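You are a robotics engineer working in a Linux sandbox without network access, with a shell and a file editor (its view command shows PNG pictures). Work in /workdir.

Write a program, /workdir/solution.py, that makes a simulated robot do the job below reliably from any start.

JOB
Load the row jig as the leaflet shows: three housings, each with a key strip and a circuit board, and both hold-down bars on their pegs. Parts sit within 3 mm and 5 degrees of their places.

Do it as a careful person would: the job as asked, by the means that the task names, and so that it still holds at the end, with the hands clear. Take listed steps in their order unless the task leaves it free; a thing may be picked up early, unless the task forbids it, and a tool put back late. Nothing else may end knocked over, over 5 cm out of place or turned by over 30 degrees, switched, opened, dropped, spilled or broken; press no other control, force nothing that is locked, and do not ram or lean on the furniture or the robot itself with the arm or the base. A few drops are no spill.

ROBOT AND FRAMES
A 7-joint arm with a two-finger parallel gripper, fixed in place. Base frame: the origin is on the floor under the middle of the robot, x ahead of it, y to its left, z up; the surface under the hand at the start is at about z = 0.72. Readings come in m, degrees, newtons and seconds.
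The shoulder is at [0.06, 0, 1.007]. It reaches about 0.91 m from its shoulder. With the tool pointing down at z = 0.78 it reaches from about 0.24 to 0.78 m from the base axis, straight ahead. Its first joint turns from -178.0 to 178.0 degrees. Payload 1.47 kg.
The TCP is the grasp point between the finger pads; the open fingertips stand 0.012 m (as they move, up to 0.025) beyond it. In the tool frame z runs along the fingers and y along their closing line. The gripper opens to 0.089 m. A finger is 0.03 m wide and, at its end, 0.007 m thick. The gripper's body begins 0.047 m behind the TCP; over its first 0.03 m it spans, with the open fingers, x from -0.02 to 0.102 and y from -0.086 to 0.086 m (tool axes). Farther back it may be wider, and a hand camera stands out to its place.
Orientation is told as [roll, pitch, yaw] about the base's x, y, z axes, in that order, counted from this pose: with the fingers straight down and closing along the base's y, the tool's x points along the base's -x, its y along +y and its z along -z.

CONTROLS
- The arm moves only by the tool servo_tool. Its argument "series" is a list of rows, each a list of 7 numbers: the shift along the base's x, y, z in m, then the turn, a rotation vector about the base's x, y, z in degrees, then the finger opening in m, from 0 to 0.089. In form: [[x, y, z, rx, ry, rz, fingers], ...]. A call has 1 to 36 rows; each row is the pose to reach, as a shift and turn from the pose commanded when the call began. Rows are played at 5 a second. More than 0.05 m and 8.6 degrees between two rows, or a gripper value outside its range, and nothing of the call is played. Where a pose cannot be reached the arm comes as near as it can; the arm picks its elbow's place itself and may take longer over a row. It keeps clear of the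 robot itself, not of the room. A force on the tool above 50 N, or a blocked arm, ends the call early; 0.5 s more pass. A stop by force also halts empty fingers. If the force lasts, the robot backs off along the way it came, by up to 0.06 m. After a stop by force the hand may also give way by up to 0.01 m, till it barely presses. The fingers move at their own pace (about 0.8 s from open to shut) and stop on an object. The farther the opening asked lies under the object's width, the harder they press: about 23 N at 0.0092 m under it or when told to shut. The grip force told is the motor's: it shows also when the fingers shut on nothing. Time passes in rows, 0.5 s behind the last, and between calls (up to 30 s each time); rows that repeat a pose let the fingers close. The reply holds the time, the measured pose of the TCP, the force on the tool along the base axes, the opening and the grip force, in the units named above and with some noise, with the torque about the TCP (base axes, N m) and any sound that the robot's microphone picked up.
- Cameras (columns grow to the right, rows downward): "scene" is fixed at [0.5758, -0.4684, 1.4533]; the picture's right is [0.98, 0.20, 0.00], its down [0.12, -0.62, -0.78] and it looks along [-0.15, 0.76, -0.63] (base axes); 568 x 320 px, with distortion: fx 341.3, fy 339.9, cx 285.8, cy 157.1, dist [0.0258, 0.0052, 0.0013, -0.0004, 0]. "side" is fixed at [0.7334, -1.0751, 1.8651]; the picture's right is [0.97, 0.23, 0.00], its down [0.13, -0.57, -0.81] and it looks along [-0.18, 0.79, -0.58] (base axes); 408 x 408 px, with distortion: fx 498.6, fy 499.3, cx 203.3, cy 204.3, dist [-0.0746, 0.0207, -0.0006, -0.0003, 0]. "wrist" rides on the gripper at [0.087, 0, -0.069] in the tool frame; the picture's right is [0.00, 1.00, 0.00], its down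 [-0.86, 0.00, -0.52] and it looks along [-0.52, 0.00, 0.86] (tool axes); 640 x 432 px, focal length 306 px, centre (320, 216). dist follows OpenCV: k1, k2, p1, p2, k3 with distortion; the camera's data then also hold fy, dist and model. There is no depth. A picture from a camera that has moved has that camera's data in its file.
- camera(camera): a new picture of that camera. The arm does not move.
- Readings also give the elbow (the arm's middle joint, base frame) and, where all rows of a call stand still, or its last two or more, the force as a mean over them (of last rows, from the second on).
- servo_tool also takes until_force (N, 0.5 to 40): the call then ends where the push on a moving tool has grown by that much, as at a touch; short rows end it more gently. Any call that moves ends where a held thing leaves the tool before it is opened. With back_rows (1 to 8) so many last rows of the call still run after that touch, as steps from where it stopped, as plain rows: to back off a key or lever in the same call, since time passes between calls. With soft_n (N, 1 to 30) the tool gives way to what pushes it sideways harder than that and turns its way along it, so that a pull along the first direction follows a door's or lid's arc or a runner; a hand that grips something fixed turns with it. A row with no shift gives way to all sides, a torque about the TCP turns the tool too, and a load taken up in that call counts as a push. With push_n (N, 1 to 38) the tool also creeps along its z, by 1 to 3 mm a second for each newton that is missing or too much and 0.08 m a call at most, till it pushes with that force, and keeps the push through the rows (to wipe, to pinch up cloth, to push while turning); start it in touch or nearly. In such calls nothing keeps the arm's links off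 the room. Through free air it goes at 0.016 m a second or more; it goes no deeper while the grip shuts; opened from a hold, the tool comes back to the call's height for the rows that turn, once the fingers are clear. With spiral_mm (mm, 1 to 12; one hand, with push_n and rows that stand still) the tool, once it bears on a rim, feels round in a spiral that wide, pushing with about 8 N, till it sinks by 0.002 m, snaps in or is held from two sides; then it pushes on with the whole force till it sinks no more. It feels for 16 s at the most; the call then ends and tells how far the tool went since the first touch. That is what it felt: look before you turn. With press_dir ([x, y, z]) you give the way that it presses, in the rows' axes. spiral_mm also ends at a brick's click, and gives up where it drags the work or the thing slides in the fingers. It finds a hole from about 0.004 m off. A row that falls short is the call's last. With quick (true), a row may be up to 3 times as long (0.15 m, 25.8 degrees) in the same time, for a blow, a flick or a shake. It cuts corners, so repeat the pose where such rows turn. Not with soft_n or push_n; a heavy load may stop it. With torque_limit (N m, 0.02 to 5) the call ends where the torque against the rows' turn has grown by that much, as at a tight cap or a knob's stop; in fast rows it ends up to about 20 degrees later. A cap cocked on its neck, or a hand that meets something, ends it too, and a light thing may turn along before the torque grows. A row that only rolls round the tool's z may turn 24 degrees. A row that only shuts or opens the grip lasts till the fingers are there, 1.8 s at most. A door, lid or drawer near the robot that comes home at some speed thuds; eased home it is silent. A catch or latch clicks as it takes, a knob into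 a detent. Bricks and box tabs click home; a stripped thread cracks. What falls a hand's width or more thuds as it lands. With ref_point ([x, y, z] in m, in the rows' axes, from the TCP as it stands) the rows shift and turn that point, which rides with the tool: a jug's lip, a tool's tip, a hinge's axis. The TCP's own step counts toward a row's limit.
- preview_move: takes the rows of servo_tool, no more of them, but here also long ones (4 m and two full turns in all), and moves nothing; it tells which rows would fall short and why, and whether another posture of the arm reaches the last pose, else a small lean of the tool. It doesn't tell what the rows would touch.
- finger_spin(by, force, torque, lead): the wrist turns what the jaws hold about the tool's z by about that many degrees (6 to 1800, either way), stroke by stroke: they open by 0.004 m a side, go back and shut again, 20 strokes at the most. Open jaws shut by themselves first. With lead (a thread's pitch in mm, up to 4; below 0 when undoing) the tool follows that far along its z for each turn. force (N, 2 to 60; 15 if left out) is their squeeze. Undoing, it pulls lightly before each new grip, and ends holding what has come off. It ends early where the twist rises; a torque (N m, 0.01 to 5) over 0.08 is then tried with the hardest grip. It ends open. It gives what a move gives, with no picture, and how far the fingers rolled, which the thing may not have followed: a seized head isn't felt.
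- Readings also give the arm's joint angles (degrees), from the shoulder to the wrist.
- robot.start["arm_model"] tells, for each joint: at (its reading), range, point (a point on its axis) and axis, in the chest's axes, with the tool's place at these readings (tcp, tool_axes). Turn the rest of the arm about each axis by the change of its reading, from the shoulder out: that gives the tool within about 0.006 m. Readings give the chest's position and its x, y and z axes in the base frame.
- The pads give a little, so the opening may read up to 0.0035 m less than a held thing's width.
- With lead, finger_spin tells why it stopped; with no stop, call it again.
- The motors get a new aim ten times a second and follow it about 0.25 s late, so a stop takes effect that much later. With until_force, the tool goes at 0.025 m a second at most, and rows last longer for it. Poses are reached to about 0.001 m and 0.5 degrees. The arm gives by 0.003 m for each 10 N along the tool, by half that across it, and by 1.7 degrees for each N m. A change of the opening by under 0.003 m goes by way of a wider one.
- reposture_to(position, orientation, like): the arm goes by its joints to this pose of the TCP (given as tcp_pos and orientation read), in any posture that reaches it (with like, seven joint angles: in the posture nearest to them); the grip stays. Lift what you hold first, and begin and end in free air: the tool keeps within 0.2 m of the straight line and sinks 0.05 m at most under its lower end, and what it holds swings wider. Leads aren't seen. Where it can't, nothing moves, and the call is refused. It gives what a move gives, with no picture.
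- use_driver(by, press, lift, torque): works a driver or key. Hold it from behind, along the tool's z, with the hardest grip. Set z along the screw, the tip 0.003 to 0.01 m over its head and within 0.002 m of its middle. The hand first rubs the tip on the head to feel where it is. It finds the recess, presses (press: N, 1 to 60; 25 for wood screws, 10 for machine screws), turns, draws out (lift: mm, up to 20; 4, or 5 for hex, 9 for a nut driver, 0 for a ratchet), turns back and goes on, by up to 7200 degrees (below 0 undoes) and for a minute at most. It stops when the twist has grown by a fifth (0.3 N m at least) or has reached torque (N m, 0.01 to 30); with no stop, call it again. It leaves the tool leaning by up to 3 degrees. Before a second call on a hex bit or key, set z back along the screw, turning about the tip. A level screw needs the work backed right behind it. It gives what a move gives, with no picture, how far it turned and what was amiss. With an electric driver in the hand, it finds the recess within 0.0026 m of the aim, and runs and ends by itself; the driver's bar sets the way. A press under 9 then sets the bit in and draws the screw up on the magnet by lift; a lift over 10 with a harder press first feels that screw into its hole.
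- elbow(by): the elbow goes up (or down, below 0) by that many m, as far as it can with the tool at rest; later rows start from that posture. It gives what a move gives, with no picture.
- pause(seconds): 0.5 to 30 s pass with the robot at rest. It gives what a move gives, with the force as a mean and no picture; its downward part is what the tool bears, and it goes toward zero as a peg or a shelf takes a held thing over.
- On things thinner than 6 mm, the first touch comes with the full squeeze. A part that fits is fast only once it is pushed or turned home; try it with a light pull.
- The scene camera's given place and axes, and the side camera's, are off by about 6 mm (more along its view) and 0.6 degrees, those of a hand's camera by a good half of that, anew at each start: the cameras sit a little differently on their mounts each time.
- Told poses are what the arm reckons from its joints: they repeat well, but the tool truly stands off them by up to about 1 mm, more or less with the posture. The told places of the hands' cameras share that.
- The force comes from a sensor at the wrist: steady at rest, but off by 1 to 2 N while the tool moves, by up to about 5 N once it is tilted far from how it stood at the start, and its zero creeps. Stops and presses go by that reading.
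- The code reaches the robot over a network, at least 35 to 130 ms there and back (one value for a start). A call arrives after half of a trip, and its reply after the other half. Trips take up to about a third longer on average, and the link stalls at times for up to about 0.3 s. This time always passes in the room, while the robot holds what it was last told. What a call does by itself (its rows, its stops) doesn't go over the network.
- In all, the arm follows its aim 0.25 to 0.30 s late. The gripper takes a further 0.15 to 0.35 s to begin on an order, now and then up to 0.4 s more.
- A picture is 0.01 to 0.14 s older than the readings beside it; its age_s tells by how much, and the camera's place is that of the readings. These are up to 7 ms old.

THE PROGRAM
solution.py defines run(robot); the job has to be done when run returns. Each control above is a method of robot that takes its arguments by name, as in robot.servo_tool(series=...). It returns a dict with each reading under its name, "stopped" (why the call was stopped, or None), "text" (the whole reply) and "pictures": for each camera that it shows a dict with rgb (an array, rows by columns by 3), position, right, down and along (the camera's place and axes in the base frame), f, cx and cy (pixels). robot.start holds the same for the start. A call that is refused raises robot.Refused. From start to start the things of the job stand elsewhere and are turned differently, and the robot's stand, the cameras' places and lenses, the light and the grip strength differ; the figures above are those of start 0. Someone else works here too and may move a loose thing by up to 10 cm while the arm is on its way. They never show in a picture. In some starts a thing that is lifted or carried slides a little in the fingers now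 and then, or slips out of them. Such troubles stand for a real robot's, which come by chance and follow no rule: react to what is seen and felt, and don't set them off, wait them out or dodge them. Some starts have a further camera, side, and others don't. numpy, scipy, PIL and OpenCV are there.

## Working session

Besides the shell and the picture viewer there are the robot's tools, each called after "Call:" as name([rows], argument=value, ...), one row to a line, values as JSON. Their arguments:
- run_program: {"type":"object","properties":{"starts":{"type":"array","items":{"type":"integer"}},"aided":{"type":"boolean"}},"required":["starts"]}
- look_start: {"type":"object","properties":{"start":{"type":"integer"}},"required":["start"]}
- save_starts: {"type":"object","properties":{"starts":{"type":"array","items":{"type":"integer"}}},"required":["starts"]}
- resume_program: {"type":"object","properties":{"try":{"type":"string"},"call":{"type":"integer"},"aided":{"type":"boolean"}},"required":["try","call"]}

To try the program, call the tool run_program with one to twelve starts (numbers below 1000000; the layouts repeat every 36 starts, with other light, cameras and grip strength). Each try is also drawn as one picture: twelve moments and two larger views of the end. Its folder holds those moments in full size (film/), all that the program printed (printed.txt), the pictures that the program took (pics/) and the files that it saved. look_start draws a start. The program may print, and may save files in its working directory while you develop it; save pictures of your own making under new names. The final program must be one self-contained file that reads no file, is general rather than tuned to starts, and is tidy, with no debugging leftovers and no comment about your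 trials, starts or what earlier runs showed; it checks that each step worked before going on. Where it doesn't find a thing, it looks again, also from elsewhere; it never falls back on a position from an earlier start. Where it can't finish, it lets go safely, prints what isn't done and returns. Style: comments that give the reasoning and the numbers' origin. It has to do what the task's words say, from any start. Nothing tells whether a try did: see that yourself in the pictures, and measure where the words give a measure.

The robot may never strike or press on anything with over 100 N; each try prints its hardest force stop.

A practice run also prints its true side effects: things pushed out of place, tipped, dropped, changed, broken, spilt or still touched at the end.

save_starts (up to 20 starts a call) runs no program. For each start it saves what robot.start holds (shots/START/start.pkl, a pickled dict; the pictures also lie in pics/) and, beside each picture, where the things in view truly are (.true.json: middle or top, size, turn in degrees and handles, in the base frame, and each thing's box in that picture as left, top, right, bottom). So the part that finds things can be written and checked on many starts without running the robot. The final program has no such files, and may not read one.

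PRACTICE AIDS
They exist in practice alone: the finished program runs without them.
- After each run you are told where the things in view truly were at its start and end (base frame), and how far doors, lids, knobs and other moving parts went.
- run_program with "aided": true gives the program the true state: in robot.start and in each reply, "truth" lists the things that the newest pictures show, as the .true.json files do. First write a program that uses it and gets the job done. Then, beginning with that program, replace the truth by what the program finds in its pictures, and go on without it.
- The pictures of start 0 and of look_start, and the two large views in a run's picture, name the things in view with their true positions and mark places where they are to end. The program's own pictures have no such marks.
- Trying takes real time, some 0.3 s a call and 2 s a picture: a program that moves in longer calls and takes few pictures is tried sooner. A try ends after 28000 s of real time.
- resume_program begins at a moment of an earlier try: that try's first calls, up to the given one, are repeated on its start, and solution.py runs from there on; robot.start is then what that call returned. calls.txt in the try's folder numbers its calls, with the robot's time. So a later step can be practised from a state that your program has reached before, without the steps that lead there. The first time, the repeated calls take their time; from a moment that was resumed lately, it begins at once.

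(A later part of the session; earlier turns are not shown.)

```bash
cd /workdir; ls; ls dev; cat dev/core.py
```

```text
dev
pics
runs
shots
solution.py
start0
view
ba.py
base.py
core.py
core_meas.py
e1.py
e2.py
e3.py
geo.py
hous.pkl
m1.py
m2.py
meas.py
mont.py
t1.py
vw.py
from collections import namedtuple

import cv2
import numpy as np
from scipy.spatial.transform import Rotation

MM = 0.001
DEG = np.pi / 180
BENCH = 0.72            # height of the work surface, from the robot's data


# ---------------------------------------------------------------- poses (4 x 4)

def pose(xyz=(0, 0, 0), turn=(0, 0, 0)):
    """A pose from a place and a rotation vector."""
    T = np.eye(4)
    T[:3, :3] = Rotation.from_rotvec(turn).as_matrix()
    T[:3, 3] = xyz
    return T


def flat(x, y, z, yaw=0.0):
    return pose((x, y, z), (0, 0, yaw))


def mm(x, y, z):
    return pose((x * MM, y * MM, z * MM))


inv = np.linalg.inv


def apply(T, points):
    return np.asarray(points, float) @ T[:3, :3].T + T[:3, 3]


def turn_of(T):
    return Rotation.from_matrix(T[:3, :3]).as_rotvec()


def yaw_of(T):
    return np.arctan2(T[1, 0], T[0, 0])


def tilt_of(T):
    return np.arccos(np.clip(T[2, 2], -1, 1))


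def wrap(angle):
    return (angle + np.pi) % (2 * np.pi) - np.pi


def apart(A, B):
    """Distance and angle between two poses."""
    D = inv(A) @ B
    return np.linalg.norm(D[:3, 3]), np.linalg.norm(turn_of(D))


# ---------------------------------------------------------------- the hand

# The tool with its fingers straight down, as the robot counts orientations.
DOWN = pose(turn=(0, np.pi, 0))
# The wrist camera (right, down, along) in the tool frame, as the robot tells it.
MOUNT = np.array([[0, -0.8560, -0.5169, 0.0866],
                  [1, 0, 0, 0],
                  [0, -0.5169, 0.8560, -0.0694],
                  [0, 0, 0, 1]])


def tip_length(opening):
    """How far the fingertips stand beyond the TCP. They swing on 55 mm links,
    which gives the stated 12 mm when open and 25 mm when nearly shut."""
    return np.sqrt(0.055 ** 2 - (opening / 2 - 0.009) ** 2) - 0.030


def finger_boxes(opening):
    """What the fingers and their links hide, in the tool frame, with a margin."""
    w, tip = opening / 2 / MM, tip_length(opening) / MM
    side = [(-17, 17, w - 0.7, w + 8.5, tip - 60, tip + 1), (-17, 17, w, w + 14, tip - 60, tip - 14),
            (-20, 20, w, w + 26, tip - 70, tip - 38), (-20, 20, min(w, 20), 80, -70, tip - 50)]
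    other = [(x0, x1, -y1, -y0, z0, z1) for x0, x1, y0, y1, z0, z1 in side]
    return np.array(side + other + [(-40, 40, -60, 60, -90, -42)]) * MM


def hidden(points, eye, boxes):
    """Which points have one of the boxes (x0, x1, y0, y1, z0, z1) between them and the eye."""
    if not len(boxes):
        return np.zeros(len(points), bool)
    ray = (eye - points)[:, None] + 1e-12
    a = (boxes[:, 0::2] - points[:, None]) / ray
    b = (boxes[:, 1::2] - points[:, None]) / ray
    enter, leave = np.minimum(a, b).max(2), np.maximum(a, b).min(2)
    return ((enter < leave) & (leave > 0) & (enter < 1)).any(1)


# ---------------------------------------------------------------- pictures

class View:
    """A picture with its camera's pose. For the wrist camera, `fix` is the error of its mount."""

    def __init__(self, picture, opening=None, fix=np.eye(4)):
        self.rgb = np.asarray(picture['rgb'], np.float32)
        self.told = np.eye(4)
        axes = np.array([picture['right'], picture['down'], picture['along']]).T
        self.told[:3, :3] = Rotation.from_matrix(axes).as_matrix()
        self.told[:3, 3] = picture['position']
        self.camera = self.told @ fix
        self.focal = np.array([picture['f'], picture.get('fy', picture['f'])])
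        # The told centre counts from the picture's corner, arrays from the first pixel's middle.
        self.centre = np.array([picture['cx'], picture['cy']]) - 0.5
        self.dist = picture.get('dist')
        self.tool = self.told @ inv(MOUNT)
        self.blockers = [] if opening is None else [(self.tool, finger_boxes(opening))]
        self.layers = {}

    def project(self, points, camera=None):
        q = apply(inv(self.camera if camera is None else camera), points)
        xy = q[..., :2] / np.maximum(q[..., 2:], 0.005)
        if self.dist is not None:
            k1, k2, p1, p2, k3 = self.dist
            x, y = xy[..., 0], xy[..., 1]
            r2 = np.minimum(x * x + y * y, 1.5)
            radial = 1 + r2 * (k1 + r2 * (k2 + r2 * k3))
            xy = np.stack([x * radial + 2 * p1 * x * y + p2 * (r2 + 2 * x * x),
                           y * radial + 2 * p2 * x * y + p1 * (r2 + 2 * y * y)], -1)
        return xy * self.focal + self.centre

    def shows(self, points, border=4):
        """Which points lie in the picture and not behind the hand or what it holds."""
        uv = self.project(points)
        size = np.array(self.rgb.shape[1::-1])
        seen = ((uv > border) & (uv < size - 1 - border)).all(1)
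        for frame, boxes in self.blockers:
            back = inv(frame)
            seen[seen] = ~hidden(apply(back, points[seen]), apply(back, self.camera[:3, 3]), boxes)
        return seen

    def layer(self, name):
        """One number per pixel in which a kind of edge stands out."""
        if name not in self.layers:
            r, g, b = np.moveaxis(cv2.GaussianBlur(self.rgb, (0, 0), 0.7), 2, 0)
            total = r + g + b + 40
            self.layers[name] = {'light': lambda: 12 * np.sqrt(total / 3),
                                 'green': lambda: 300 * (g - (r + b) / 2) / total,
                                 'red': lambda: r - (g + b) / 2,
                                 'blue': lambda: b - r}[name]()
        return self.layers[name]


def sample(image, uv):
    uv = np.asarray(uv, np.float32)
    return cv2.remap(image, uv[..., 0], uv[..., 1], cv2.INTER_LINEAR, borderMode=cv2.BORDER_REPLICATE)


# ---------------------------------------------------------------- edge models

ROUGH, FINE = 1, 2      # an edge serves to find a thing from afar, to measure it closely, or both


class Shape:
    """A thing as points on its visible edges, and boxes that it fills; given in mm.

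    Each edge point knows its outward direction, the layer in which it shows, and whether that
    layer is higher (+1) or lower (-1) inside, or either (0). `skirt` is the height of a wall
    under the edge that looks like the top: seen from outside, the wall's foot is the outline.
    """

    def __init__(self):
        self.rows = []
        self.boxes = np.zeros((0, 6))

    def add(self, xy, out, z, layer='light', sign=1, skirt=0, use=ROUGH | FINE):
        for p, n in zip(xy, out):
            self.rows.append(((p[0] * MM, p[1] * MM, z * MM), (n[0], n[1], 0), layer, sign, skirt * MM, use))
        self.points, self.out, self.layer, self.sign, self.skirt, self.use = map(np.array, zip(*self.rows))

    def path(self, corners, z, step=5, **look):
        """Straight edges through corners that are listed counter-clockwise."""
        corners = np.array(corners, float)
        for a, b in zip(corners, corners[1:]):
            length = np.linalg.norm(b - a)
            count = max(1, round(length / step))
            out = (b - a)[::-1] * (1, -1) / length
            self.add([a + (b - a) * (k + 0.5) / count for k in range(count)], [out] * count, z, **look)

    def rectangle(self, x, y, half_x, half_y, z, **look):
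        self.path([(x + i * half_x, y + j * half_y) for i, j in ((-1, -1), (1, -1), (1, 1), (-1, 1), (-1, -1))],
                  z, **look)

    def circle(self, x, y, radius, z, count=10, use=FINE, **look):
        angle = (np.arange(count) + 0.5) * 2 * np.pi / count
        out = np.c_[np.cos(angle), np.sin(angle)]
        self.add((x, y) + radius * out, out, z, use=use, **look)

    def solid(self, x, y, half_x, half_y, z0, z1):
        self.boxes = np.vstack([self.boxes, np.array([x - half_x, x + half_x, y - half_y, y + half_y, z0, z1]) * MM])


def jig_shape():
    """Origin: on the bench under the middle nest; y points away from the label, to the back."""
    s = Shape()
    s.rectangle(0, -0.8, 151.8, 152.8, 10.2, step=10, layer='blue', sign=-1, skirt=10)
    s.rectangle(0, -144.1, 60, 9, 10.8, step=8, use=FINE)
    for side in (-1, 1):
        guides = [(side * 137.8, y + 1.2, 5.2, 32) for y in (-88, 0, 88)]
        guides += [(side * 94, y, 22, half) for y, half in ((-127.5, 4.2), (-44, 8.6), (44, 8.6), (127.5, 4.2))]
        for x, y, half_x, half_y in guides:
            s.rectangle(x, y, half_x, half_y, 24.8, step=10, use=FINE)
            s.solid(x, y, half_x - 0.5, half_y - 0.5, 10, 24.3)
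        for y in (-143.7, 142.1):
            s.circle(side * 93.5, y, 7, 31.2, sign=0)
            s.solid(side * 93.5, y, 4.5, 4.5, 10, 30)
    return s


def housing_shape():
    """Origin: under the middle; the row of key holes lies toward +y."""
    s = Shape()
    end = [(122, -34.5), (124, -26), (131, -22), (123, -10), (121, 0), (122, 12), (130, 24), (130, 34.5)]
    s.path(end + [(-x, y) for x, y in end[::-1]] + end[:1], 20, step=10, sign=-1, use=ROUGH)
    for side in (-1, 1):
        s.path([(-115 * side, -32.8 * side), (115 * side, -32.8 * side)], 19.7, step=10, sign=-1, use=FINE)
        for x, y in ((23.2, 28.3), (23.2, 13.8), (69, 21.8)):       # the bosses that bear the board
            s.circle(side * x, y, 2.55, 14.4)
        s.solid(0, side * 33.6, 125, 0.5, 0, 19)
    for x, y in ((-35.7, -12.6), (37.2, -12.6)):
        s.circle(x, y, 2.55, 14.4)
    for x, y, z in ((-109.7, 27.7, 27.3), (-79.8, 27.8, 29.3), (79.1, 25.9, 29.6), (118.2, 26.4, 22.6),
                    (107.4, -16.6, 28.5), (-107.9, -13.6, 30.1), (-56.7, -13.6, 30.4)):      # tall posts
        s.circle(x, y, 2.85, z)
    s.path([(35, 8.4), (-35, 8.4)], 12.1, use=FINE)                 # the display's frame
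    return s


def strip_shape():
    """Origin: level with the tips of the keys, which point down."""
    s = Shape()
    for side in (-1, 1):
        for a, b in ((-63, -28), (-18, 18), (28, 63)):              # the edge between the notches
            s.path([(side * a, -side * 8), (side * b, -side * 8)], 8.7, sign=-1, skirt=3)
        s.path([(side * 65.6, -side * 6), (side * 65.6, side * 6)], 8.7, step=3, sign=-1, skirt=3)
        for x in (11.4, 33.45, 56.1):                               # the hollows behind the keys
            s.circle(side * x, 0, 6.15, 8.8, count=12, sign=-1)
    s.solid(0, 0, 64, 6.5, 6, 8.2)
    return s


def board_shape():
    """Origin: in the top face; the wings lie toward +y, the connectors toward +x."""
    s = Shape()
    for line in ([(70, 29.05), (-70, 29.05)], [(-40, -29.05), (44, -29.05)], [(73.5, 11), (73.5, 27)],
                 [(-73.5, 27), (-73.5, 11)], [(-71, 9.1), (-53, 9.1)], [(58, 9.1), (71, 9.1)],
                 [(-48.5, 5), (-48.5, -21)]):
        s.path(line, 0, layer='green')
    s.rectangle(-2.2, -1, 25.2, 5.95, 0.3, layer='green', sign=-1)   # the label
    for side in (-1, 1):
        s.circle(side * 69.15, 20.3, 1.5, 0, count=6, layer='green', sign=-1)
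    s.rectangle(49.4, -11.5, 3.5, 6.3, 6.8, layer='red', use=FINE)  # the red connector
    s.solid(49.5, -3, 2.7, 14.5, 0.3, 6.2)
    s.solid(0, 0, 47, 28, -1.5, -0.3)
    s.solid(0, 19, 72, 9, -1.5, -0.3)
    return s


def bar_shape():
    """Origin: under the knob; x along the bar."""
    s = Shape()
    for side in (-1, 1):
        for a, b in ((-150, -14), (14, 150)):
            s.path([(side * a, -side * 7.9), (side * b, -side * 7.9)], 10, step=8, layer='red')
        s.path([(side * 151.8, -side * 6), (side * 151.8, side * 6)], 10, step=3, layer='red')
        s.circle(side * 143, 0, 3.4, 10, layer='red', sign=-1)
    s.circle(0, 0, 8.9, 29.8, count=16, sign=0)
    s.solid(0, 0, 7, 7, 11, 29)
    s.solid(0, 0, 151, 7, 0, 9.5)
    return s


# ---------------------------------------------------------------- finding and measuring

def match_edges(shape, T, view, span, use):
    """Looks across each visible edge point, `span` pixels either way, for the picture's edge.
    Gives the points, their normals in the picture, the edges found and how clear these are."""
    eye = apply(inv(T), view.camera[:3, 3])
    points = shape.points.copy()
    points[:, 2] -= shape.skirt * (((eye - points) * shape.out).sum(1) > 0)
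    seen = (shape.use & use > 0) & view.shows(apply(T, points)) & ~hidden(points, eye, shape.boxes)
    points, out, layer, sign = points[seen], shape.out[seen], shape.layer[seen], shape.sign[seen, None]
    uv = view.project(apply(T, points))
    along = view.project(apply(T, points + np.cross((0, 0, 0.1 * MM), out))) - uv
    along /= np.linalg.norm(along, axis=1, keepdims=True) + 1e-12
    normal = along[:, ::-1] * (1, -1)
    normal *= np.sign(((view.project(apply(T, points + 0.1 * MM * out)) - uv) * normal).sum(1, keepdims=True))
    steps = np.arange(-np.ceil(span) - 1.5, np.ceil(span) + 1.6, 0.5)
    profile = np.zeros((len(points), len(steps)))
    for name in set(layer):
        mine = layer == name
        line = uv[mine, None] + normal[mine, None] * steps[:, None]
        profile[mine] = np.mean([sample(view.layer(name), line + k * along[mine, None]) for k in (-1.2, 0, 1.2)], 0)
    fall = (profile[:, :-4] - profile[:, 4:]) / 2
    fall = np.where(sign == 0, np.abs(fall), fall * sign)
    left, mid, right, steps = fall[:, :-2], fall[:, 1:-1], fall[:, 2:], steps[3:-3]
    # Of several edges a strong and near one wins; the root keeps a far, glaring one from winning.
    merit = np.sqrt(np.maximum(mid, 0)) * ((mid >= left) & (mid > right)) * np.exp(-0.7 * (steps / span) ** 2)
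    rows, best = np.arange(len(points)), merit.argmax(1)
    a, b, c = left[rows, best], mid[rows, best], right[rows, best]
    offset = steps[best] + 0.25 * np.clip((a - c) / np.minimum(a - 2 * b + c, -1e-6), -1, 1)
    # Grain gives slopes of about 1 a pixel; from 4 on an edge counts fully.
    clear = np.clip((b - 1.0) / 3.0, 0, 1) * (merit[rows, best] > 0)
    return points, normal, uv + normal * offset[:, None], clear


# score: the share of the visible edge points that lie on an edge; seen: how many of all are visible
Fit = namedtuple('Fit', 'pose score seen')

# How far a pose may be from its guess (one sigma): shifts along and turns about the thing's own axes.
LYING = np.array([10 * MM, 10 * MM, 0.5 * MM, 0.2 * DEG, 0.2 * DEG, 5 * DEG])
LOOSE = np.array([10 * MM, 10 * MM, 5 * MM, 5 * DEG, 5 * DEG, 5 * DEG])
# The stated error of the hand camera's mount, which is largest along its view.
MOUNT_SLACK = np.array([3 * MM, 3 * MM, 8 * MM, 0.4 * DEG, 0.4 * DEG, 0.4 * DEG])


def fit(shape, guess, views, slack=LYING, spans=((6, ROUGH), (3, ROUGH), (3, FINE), (2, FINE), (1.5, FINE)),
        mount=False):
    """Moves the shape from the guess until its edges lie on those in the pictures, searching in ever
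    narrower spans. With `mount` the views' common mounting error is fitted too, and set in them."""
    slack = np.r_[slack, MOUNT_SLACK] if mount else slack
    x = np.zeros(len(slack))        # in sigmas

    def state(x):
        d = x * slack
        return guess @ pose(d[:3], d[3:6]), [v.told @ pose(d[6:9], d[9:]) if mount else v.camera for v in views]

    def misses(x):
        T, cameras = state(x)
        return np.concatenate([((view.project(apply(T, points), camera) - found) * normal).sum(1)
                               for view, camera, (points, normal, found, _) in zip(views, cameras, matches)])

    for span, use in spans:
        matches = [match_edges(shape, state(x)[0], view, span, use) for view in views]
        clear = np.concatenate([m[3] for m in matches])
        if len(clear) < 10:
            return Fit(guess, 0.0, 0.0)
        miss = misses(x)
        slope = np.array([misses(x + 1e-3 * e) - miss for e in np.eye(len(x))]).T / 1e-3
        step = np.zeros(len(x))
        for scale in span * np.array([1, 0.6, 0.4, 0.3, 0.3]):
            # Neighbouring points err alike, so each counts as if it were good to only a pixel.
            weight = clear / (1 + ((miss + slope @ step) / scale) ** 2) ** 2
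            step = np.linalg.solve(slope.T * weight @ slope + np.eye(len(x)), -slope.T * weight @ miss - x)
        x = x + step
        T, cameras = state(x)
        for view, camera in zip(views, cameras):
            view.camera = camera
    score = np.mean(np.minimum(2 * clear, 1) * (np.abs(misses(x)) < 1))
    return Fit(T, score, len(clear) / np.count_nonzero(shape.use & use))


def search(shape, views, frame, half_size, yaws, cell, count):
    """Rough places of a shape that lies level in the plane of `frame`, within `half_size` of its origin.
    The pictures are laid flat at the height of the shape's outline, and the outline is tried at every
    cell and yaw against their edge directions. Gives (score, pose) for the best places."""
    rough = shape.use & ROUGH > 0
    points, out, layers = shape.points[rough], shape.out[rough] * shape.sign[rough, None], shape.layer[rough]
    margin = int(np.linalg.norm(points[:, :2], axis=1).max() / cell) + 2
    nx, ny = (np.array(half_size) / cell).astype(int)
    x, y = np.meshgrid(np.arange(-nx - margin, nx + margin + 1), np.arange(-ny - margin, ny + margin + 1))
    grid = apply(frame, np.stack([x * cell, y * cell, np.full(x.shape, np.median(points[:, 2]))], -1))
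    fields, total = {name: np.zeros((2,) + x.shape, np.float32) for name in set(layers)}, 1e-4
    for view in views:
        coarse = grid[::4, ::4]
        seen = view.shows(coarse.reshape(-1, 3)).reshape(coarse.shape[:2]).astype(np.uint8)
        seen = cv2.erode(np.kron(seen, np.ones((4, 4), np.uint8))[:x.shape[0], :x.shape[1]], np.ones((5, 5)))
        ray = view.camera[:3, 3] - grid
        weight = seen * (ray[..., 2] / np.linalg.norm(ray, axis=2)) ** 4    # steep views distort least
        total = total + weight
        for name, field in fields.items():
            image = cv2.GaussianBlur(sample(view.layer(name), view.project(grid)), (0, 0), 0.8)
            rise = np.array(np.gradient(image)[::-1])
            field -= weight * rise / (np.hypot(*rise) + 4)                  # direction counts, not contrast
    fields = {name: [cv2.GaussianBlur((f / total).astype(np.float32), (0, 0), 0.8) for f in field]
              for name, field in fields.items()}
    best = np.full((2 * ny + 1, 2 * nx + 1), -1e9, np.float32)
    best_yaw = np.zeros(best.shape)
    for yaw in yaws:
        turn = flat(0, 0, 0, yaw)
        score = np.zeros_like(best)
        for (i, j, _), n, name in zip(np.rint(apply(turn, points) / cell).astype(int) + margin, apply(turn, out), layers):
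            for axis in (0, 1):
                score = cv2.scaleAdd(fields[name][axis][j:j + 2 * ny + 1, i:i + 2 * nx + 1], n[axis], score)
        best_yaw[score > best] = yaw
        best = np.maximum(best, score)
    found = []
    for _ in range(count):
        j, i = np.unravel_index(best.argmax(), best.shape)
        T = flat((i - nx) * cell, (j - ny) * cell, 0, best_yaw[j, i])
        found.append((best[j, i] / len(points), frame @ T))
        # Another of the same kind can't have its middle inside this one.
        taken = apply(T, cv2.boxPoints(cv2.minAreaRect(np.float32(points[:, :2]))) @ np.eye(2, 3))
        cv2.fillConvexPoly(best, np.int32(taken[:, :2] / cell + (nx, ny)), -1e9)
    return found
```

```bash
cd /workdir; cat dev/base.py; cat dev/e3.py; cat dev/t1.py; cat dev/geo.py; cat dev/mont.py
```

```text
import numpy as np, cv2, pickle, json
from scipy.spatial.transform import Rotation as Rot

R_DOWN = np.diag([-1.0, 1.0, -1.0])
def rpy_R(o):
    return Rot.from_euler('xyz', o, degrees=True).as_matrix() @ R_DOWN
class Arm:
    def __init__(s, robot):
        s.r = robot; s.last = robot.start
        s.p = np.array(s.last['tcp_pos']); s.R = rpy_R(s.last['orientation']); s.g = 0.089
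    def go(s, p=None, o=None, g=None, step=0.045, hold=1, **kw):
        p = s.p if p is None else np.array(p, float)
        R = s.R if o is None else rpy_R(o)
        g = s.g if g is None else g
        rv = Rot.from_matrix(R @ s.R.T).as_rotvec(degrees=True)
        n = max(1, int(np.ceil(max(np.linalg.norm(p - s.p) / step, np.linalg.norm(rv) / 8))))
        rows = [[*((p - s.p) * k / n), *(rv * k / n), g] for k in range(1, n + 1)]
        rows += [rows[-1]] * hold
        s.last = s.r.servo_tool(series=[[float(v) for v in r] for r in rows], **kw)
        s.p, s.R, s.g = p, R, g
        if s.last['stopped']:
            s.p = np.array(s.last['tcp_pos']); s.R = rpy_R(s.last['orientation'])
        print('go', np.round(p, 4), o, g, '->', s.last['tcp_pos'], s.last['orientation'], s.last['opening'], s.last['contact_force'], s.last['joint angles'], s.last['stopped'], list(s.last.get('pictures', {})))
        return s.last
    def pic(s, name='wrist'):
        return s.r.camera(camera=name)
    def cam(s, c, o, **kw):
        R = rpy_R(o)
        return s.go(np.array(c) - R @ np.array([0.087, 0, -0.069]), o, **kw)
    def fk(s, q):
        m = s.r.start['arm_model']
        R = np.eye(3); t = np.zeros(3)
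        for a, at, pt, ax in zip(q, m['at'], m['point'], m['axis']):
            ax = np.array(ax) / np.linalg.norm(ax)
            Rj = Rot.from_rotvec(ax * np.radians(a - at)).as_matrix()
            t = t + R @ (np.array(pt) - Rj @ np.array(pt)); R = R @ Rj
        return R @ np.array(m['tcp']) + t + np.array(s.r.start['chest position']), R @ np.array(m['tool_axes']).T
    def ik(s, p, R):
        from scipy.optimize import least_squares
        az = np.degrees(np.arctan2(p[1], p[0])); yx = np.degrees(np.arctan2(R[1, 0], R[0, 0]))
        q0 = np.array([az, 0, 0, 110, 0, 70, (az - yx + 180) % 360 - 180])
        def res(q):
            pp, RR = s.fk(q)
            return np.r_[(pp - p) * 1000, Rot.from_matrix(RR @ R.T).as_rotvec(degrees=True), q[2] * 0.01]
        return least_squares(res, q0).x
    def post(s, p, o):
        q = s.ik(np.array(p), rpy_R(o))
        s.last = s.r.reposture_to(position=[float(v) for v in p], orientation=[float(v) for v in o], like=[float(v) for v in q])
        s.p = np.array(s.last['tcp_pos']); s.R = rpy_R(s.last['orientation'])
        print('post', p, o, np.round(q), '->', s.last['text'])
    def look(s, target, yaw, tilt, dist, ang=0):
        # camera sees target at `dist`; tilt = angle of the ray from the vertical, ang = ray's angle above picture centre
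        o = [0, 31 - ang - tilt, yaw]
        R = rpy_R(o)
        a = np.radians(31 - ang)
        d = R @ np.array([-np.sin(a), 0, np.cos(a)])
        s.cam(np.array(target) - d * dist, o); return s.pic()
def run(robot):
    a = Arm(robot)
    a.post([0.42, -0.07, 0.86], [0, 0, 90])
    for i in range(4):
        r = a.pic(); c = r['pictures']['wrist']; print(c['position'], c['right'], c['along'], c['age_s']); q = robot.pause(seconds=0.5); print(q['tcp_pos'], q['orientation'], q['joint angles'])
    print(list(r))
    for g in (0.07, 0.059, 0.04, 0.016, 0.0):
        a.go(g=g, hold=4); a.pic()
    a.go(g=0.016)
    a.go([0.42, -0.07, 0.78])
    r = robot.servo_tool(series=[[0, 0, -0.04, 0, 0, 0, 0.016]], until_force=3); print(r['text'])
    print(robot.pause(seconds=0.6)['text'])
    r = robot.servo_tool(series=[[0, 0, 0, 0, 0, 0, 0.016]]); print(r['tcp_pos'], r['contact_force'])
    for i in range(5):
        r = robot.servo_tool(series=[[0, 0, 0.0004, 0, 0, 0, 0.016]] * 2); print(r['tcp_pos'], r['orientation'], r['contact_force'])
    r = robot.servo_tool(series=[[0, 0, 0.02, 0, 0, 0, 0.016]] * 2); print(r['tcp_pos'], r['orientation'], r['contact_force'])
    for i in range(6):
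        r = robot.servo_tool(series=[[0.0003, 0.0003, 0, 0, 0, 0.2, 0.016]]); print(r['tcp_pos'], r['orientation'], r['joint angles'], r['time_s'])
    r = robot.servo_tool(series=[[0, 0, 0, 0, 0, 0, 0.016]] * 15); print(r['tcp_pos'], r['orientation'], r['joint angles'], r['time_s'])
    print(robot.preview_move(series=[[0.4, 0, 0.05, 0, 0, 0, 0.016]]))
    print(robot.preview_move(series=[[0.1, 0, 0.05, 0, 0, 0, 0.016]]))
    r = robot.servo_tool(series=[[0, 0, 0.04, 0, 0, 0, 0.016]])
    r = robot.servo_tool(series=[[0, 0.04 * k, 0.01 * k, 0, 0, 0, 0.016] for k in range(1, 19)]); print(r['text'], r['stopped'])
    r = robot.servo_tool(series=[[0, -0.04 * k, 0, 0, 0, 0, 0.016] for k in range(1, 10)]); print(r['text'], r['stopped'])
    print(robot.elbow(by=0.3)['text'])
from core import *
import pickle,json,glob,time
J=jig_shape()
for i in range(36):
    s=pickle.load(open(f'../shots/{i}/start.pkl','rb'))
    th={}
    for f in glob.glob(f'../shots/{i}/pics/*.true.json'):
        for t in json.load(open(f))['things']: th[(t['name'],tuple(t['centre']))]=t
    b=sorted([t for k,t in th.items() if 'strip' in k[0]],key=lambda t:np.hypot(*t['centre'][:2]))[1]
    yaw=(b['yaw']+0.5)*DEG; c=apply(flat(*b['centre'],yaw),[-0.262,-0.108,0])
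    t0=time.time()
    v=View(s['pictures']['scene'])
    r=search(J,[v],flat(0.2,0,BENCH),(0.6,0.8),np.arange(0,90,3)*DEG,0.006,3)
    print(i,[(round(float(a),2),int(1000*np.linalg.norm(T[:2,3]-c[:2])),int((yaw_of(T)/DEG-yaw/DEG+45)%90-45)) for a,T in r],round(time.time()-t0,2))
import numpy as np, cv2, pickle, json
def load(path):
    d=json.load(open(path+'.json'))
    c={k:(np.array(v) if isinstance(v,list) else v) for k,v in d.items()}
    c['rgb']=cv2.imread(path+'.png')[...,::-1].copy()
    return c
def K(c): return np.array([[c['f'],0,c['cx']],[0,c.get('fy',c['f']),c['cy']],[0,0,1.]])
def Rm(c): return np.array([c['right'],c['down'],c['along']])
def proj(c,P):
    P=np.asarray(P,float); q=(P-c['position'])@Rm(c).T
    x=q[...,0]/q[...,2]; y=q[...,1]/q[...,2]
    if 'dist' in c:
        k1,k2,p1,p2,k3=c['dist']; r2=x*x+y*y; rad=1+k1*r2+k2*r2*r2+k3*r2**3
        x,y=x*rad+2*p1*x*y+p2*(r2+2*x*x), y*rad+p1*(r2+2*y*y)+2*p2*x*y
    return np.stack([c['f']*x+c['cx'],c.get('fy',c['f'])*y+c['cy']],-1)
def ray(c,uv):
    uv=np.asarray(uv,float).reshape(-1,1,2)
    n=cv2.undistortPoints(uv,K(c),np.array(c.get('dist',[0]*5),float)).reshape(-1,2)
    return np.c_[n,np.ones(len(n))]@Rm(c)
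def back(c,uv,z):
    d=ray(c,uv); return c['position']+d*((z-c['position'][2])/d[:,2])[:,None]
def tri(obs):
    A=np.zeros((3,3));b=np.zeros(3)
    for c,uv in obs:
        d=ray(c,uv)[0];d/=np.linalg.norm(d);M=np.eye(3)-np.outer(d,d);A+=M;b+=M@c['position']
    return np.linalg.solve(A,b)
import sys,cv2,numpy as np
out,cols,scale=sys.argv[1],int(sys.argv[2]),float(sys.argv[3])
ims=[]
for f in sys.argv[4:]:
    rot=f.endswith('@'); f=f.rstrip('@')
    a=cv2.imread(f)
    if rot: a=a[::-1,::-1].copy()
    a=cv2.resize(a,None,fx=scale,fy=scale,interpolation=cv2.INTER_CUBIC if scale>1 else cv2.INTER_AREA)
    cv2.putText(a,f.split('/')[-1],(5,15),0,0.5,(0,255,255),1); ims.append(a)
H=max(a.shape[0] for a in ims);W=max(a.shape[1] for a in ims)
ims=[cv2.copyMakeBorder(a,0,H-a.shape[0],0,W-a.shape[1],0) for a in ims]
while len(ims)%cols: ims.append(ims[0]*0)
cv2.imwrite(out,np.vstack([np.hstack(ims[i:i+cols]) for i in range(0,len(ims),cols)]))
```

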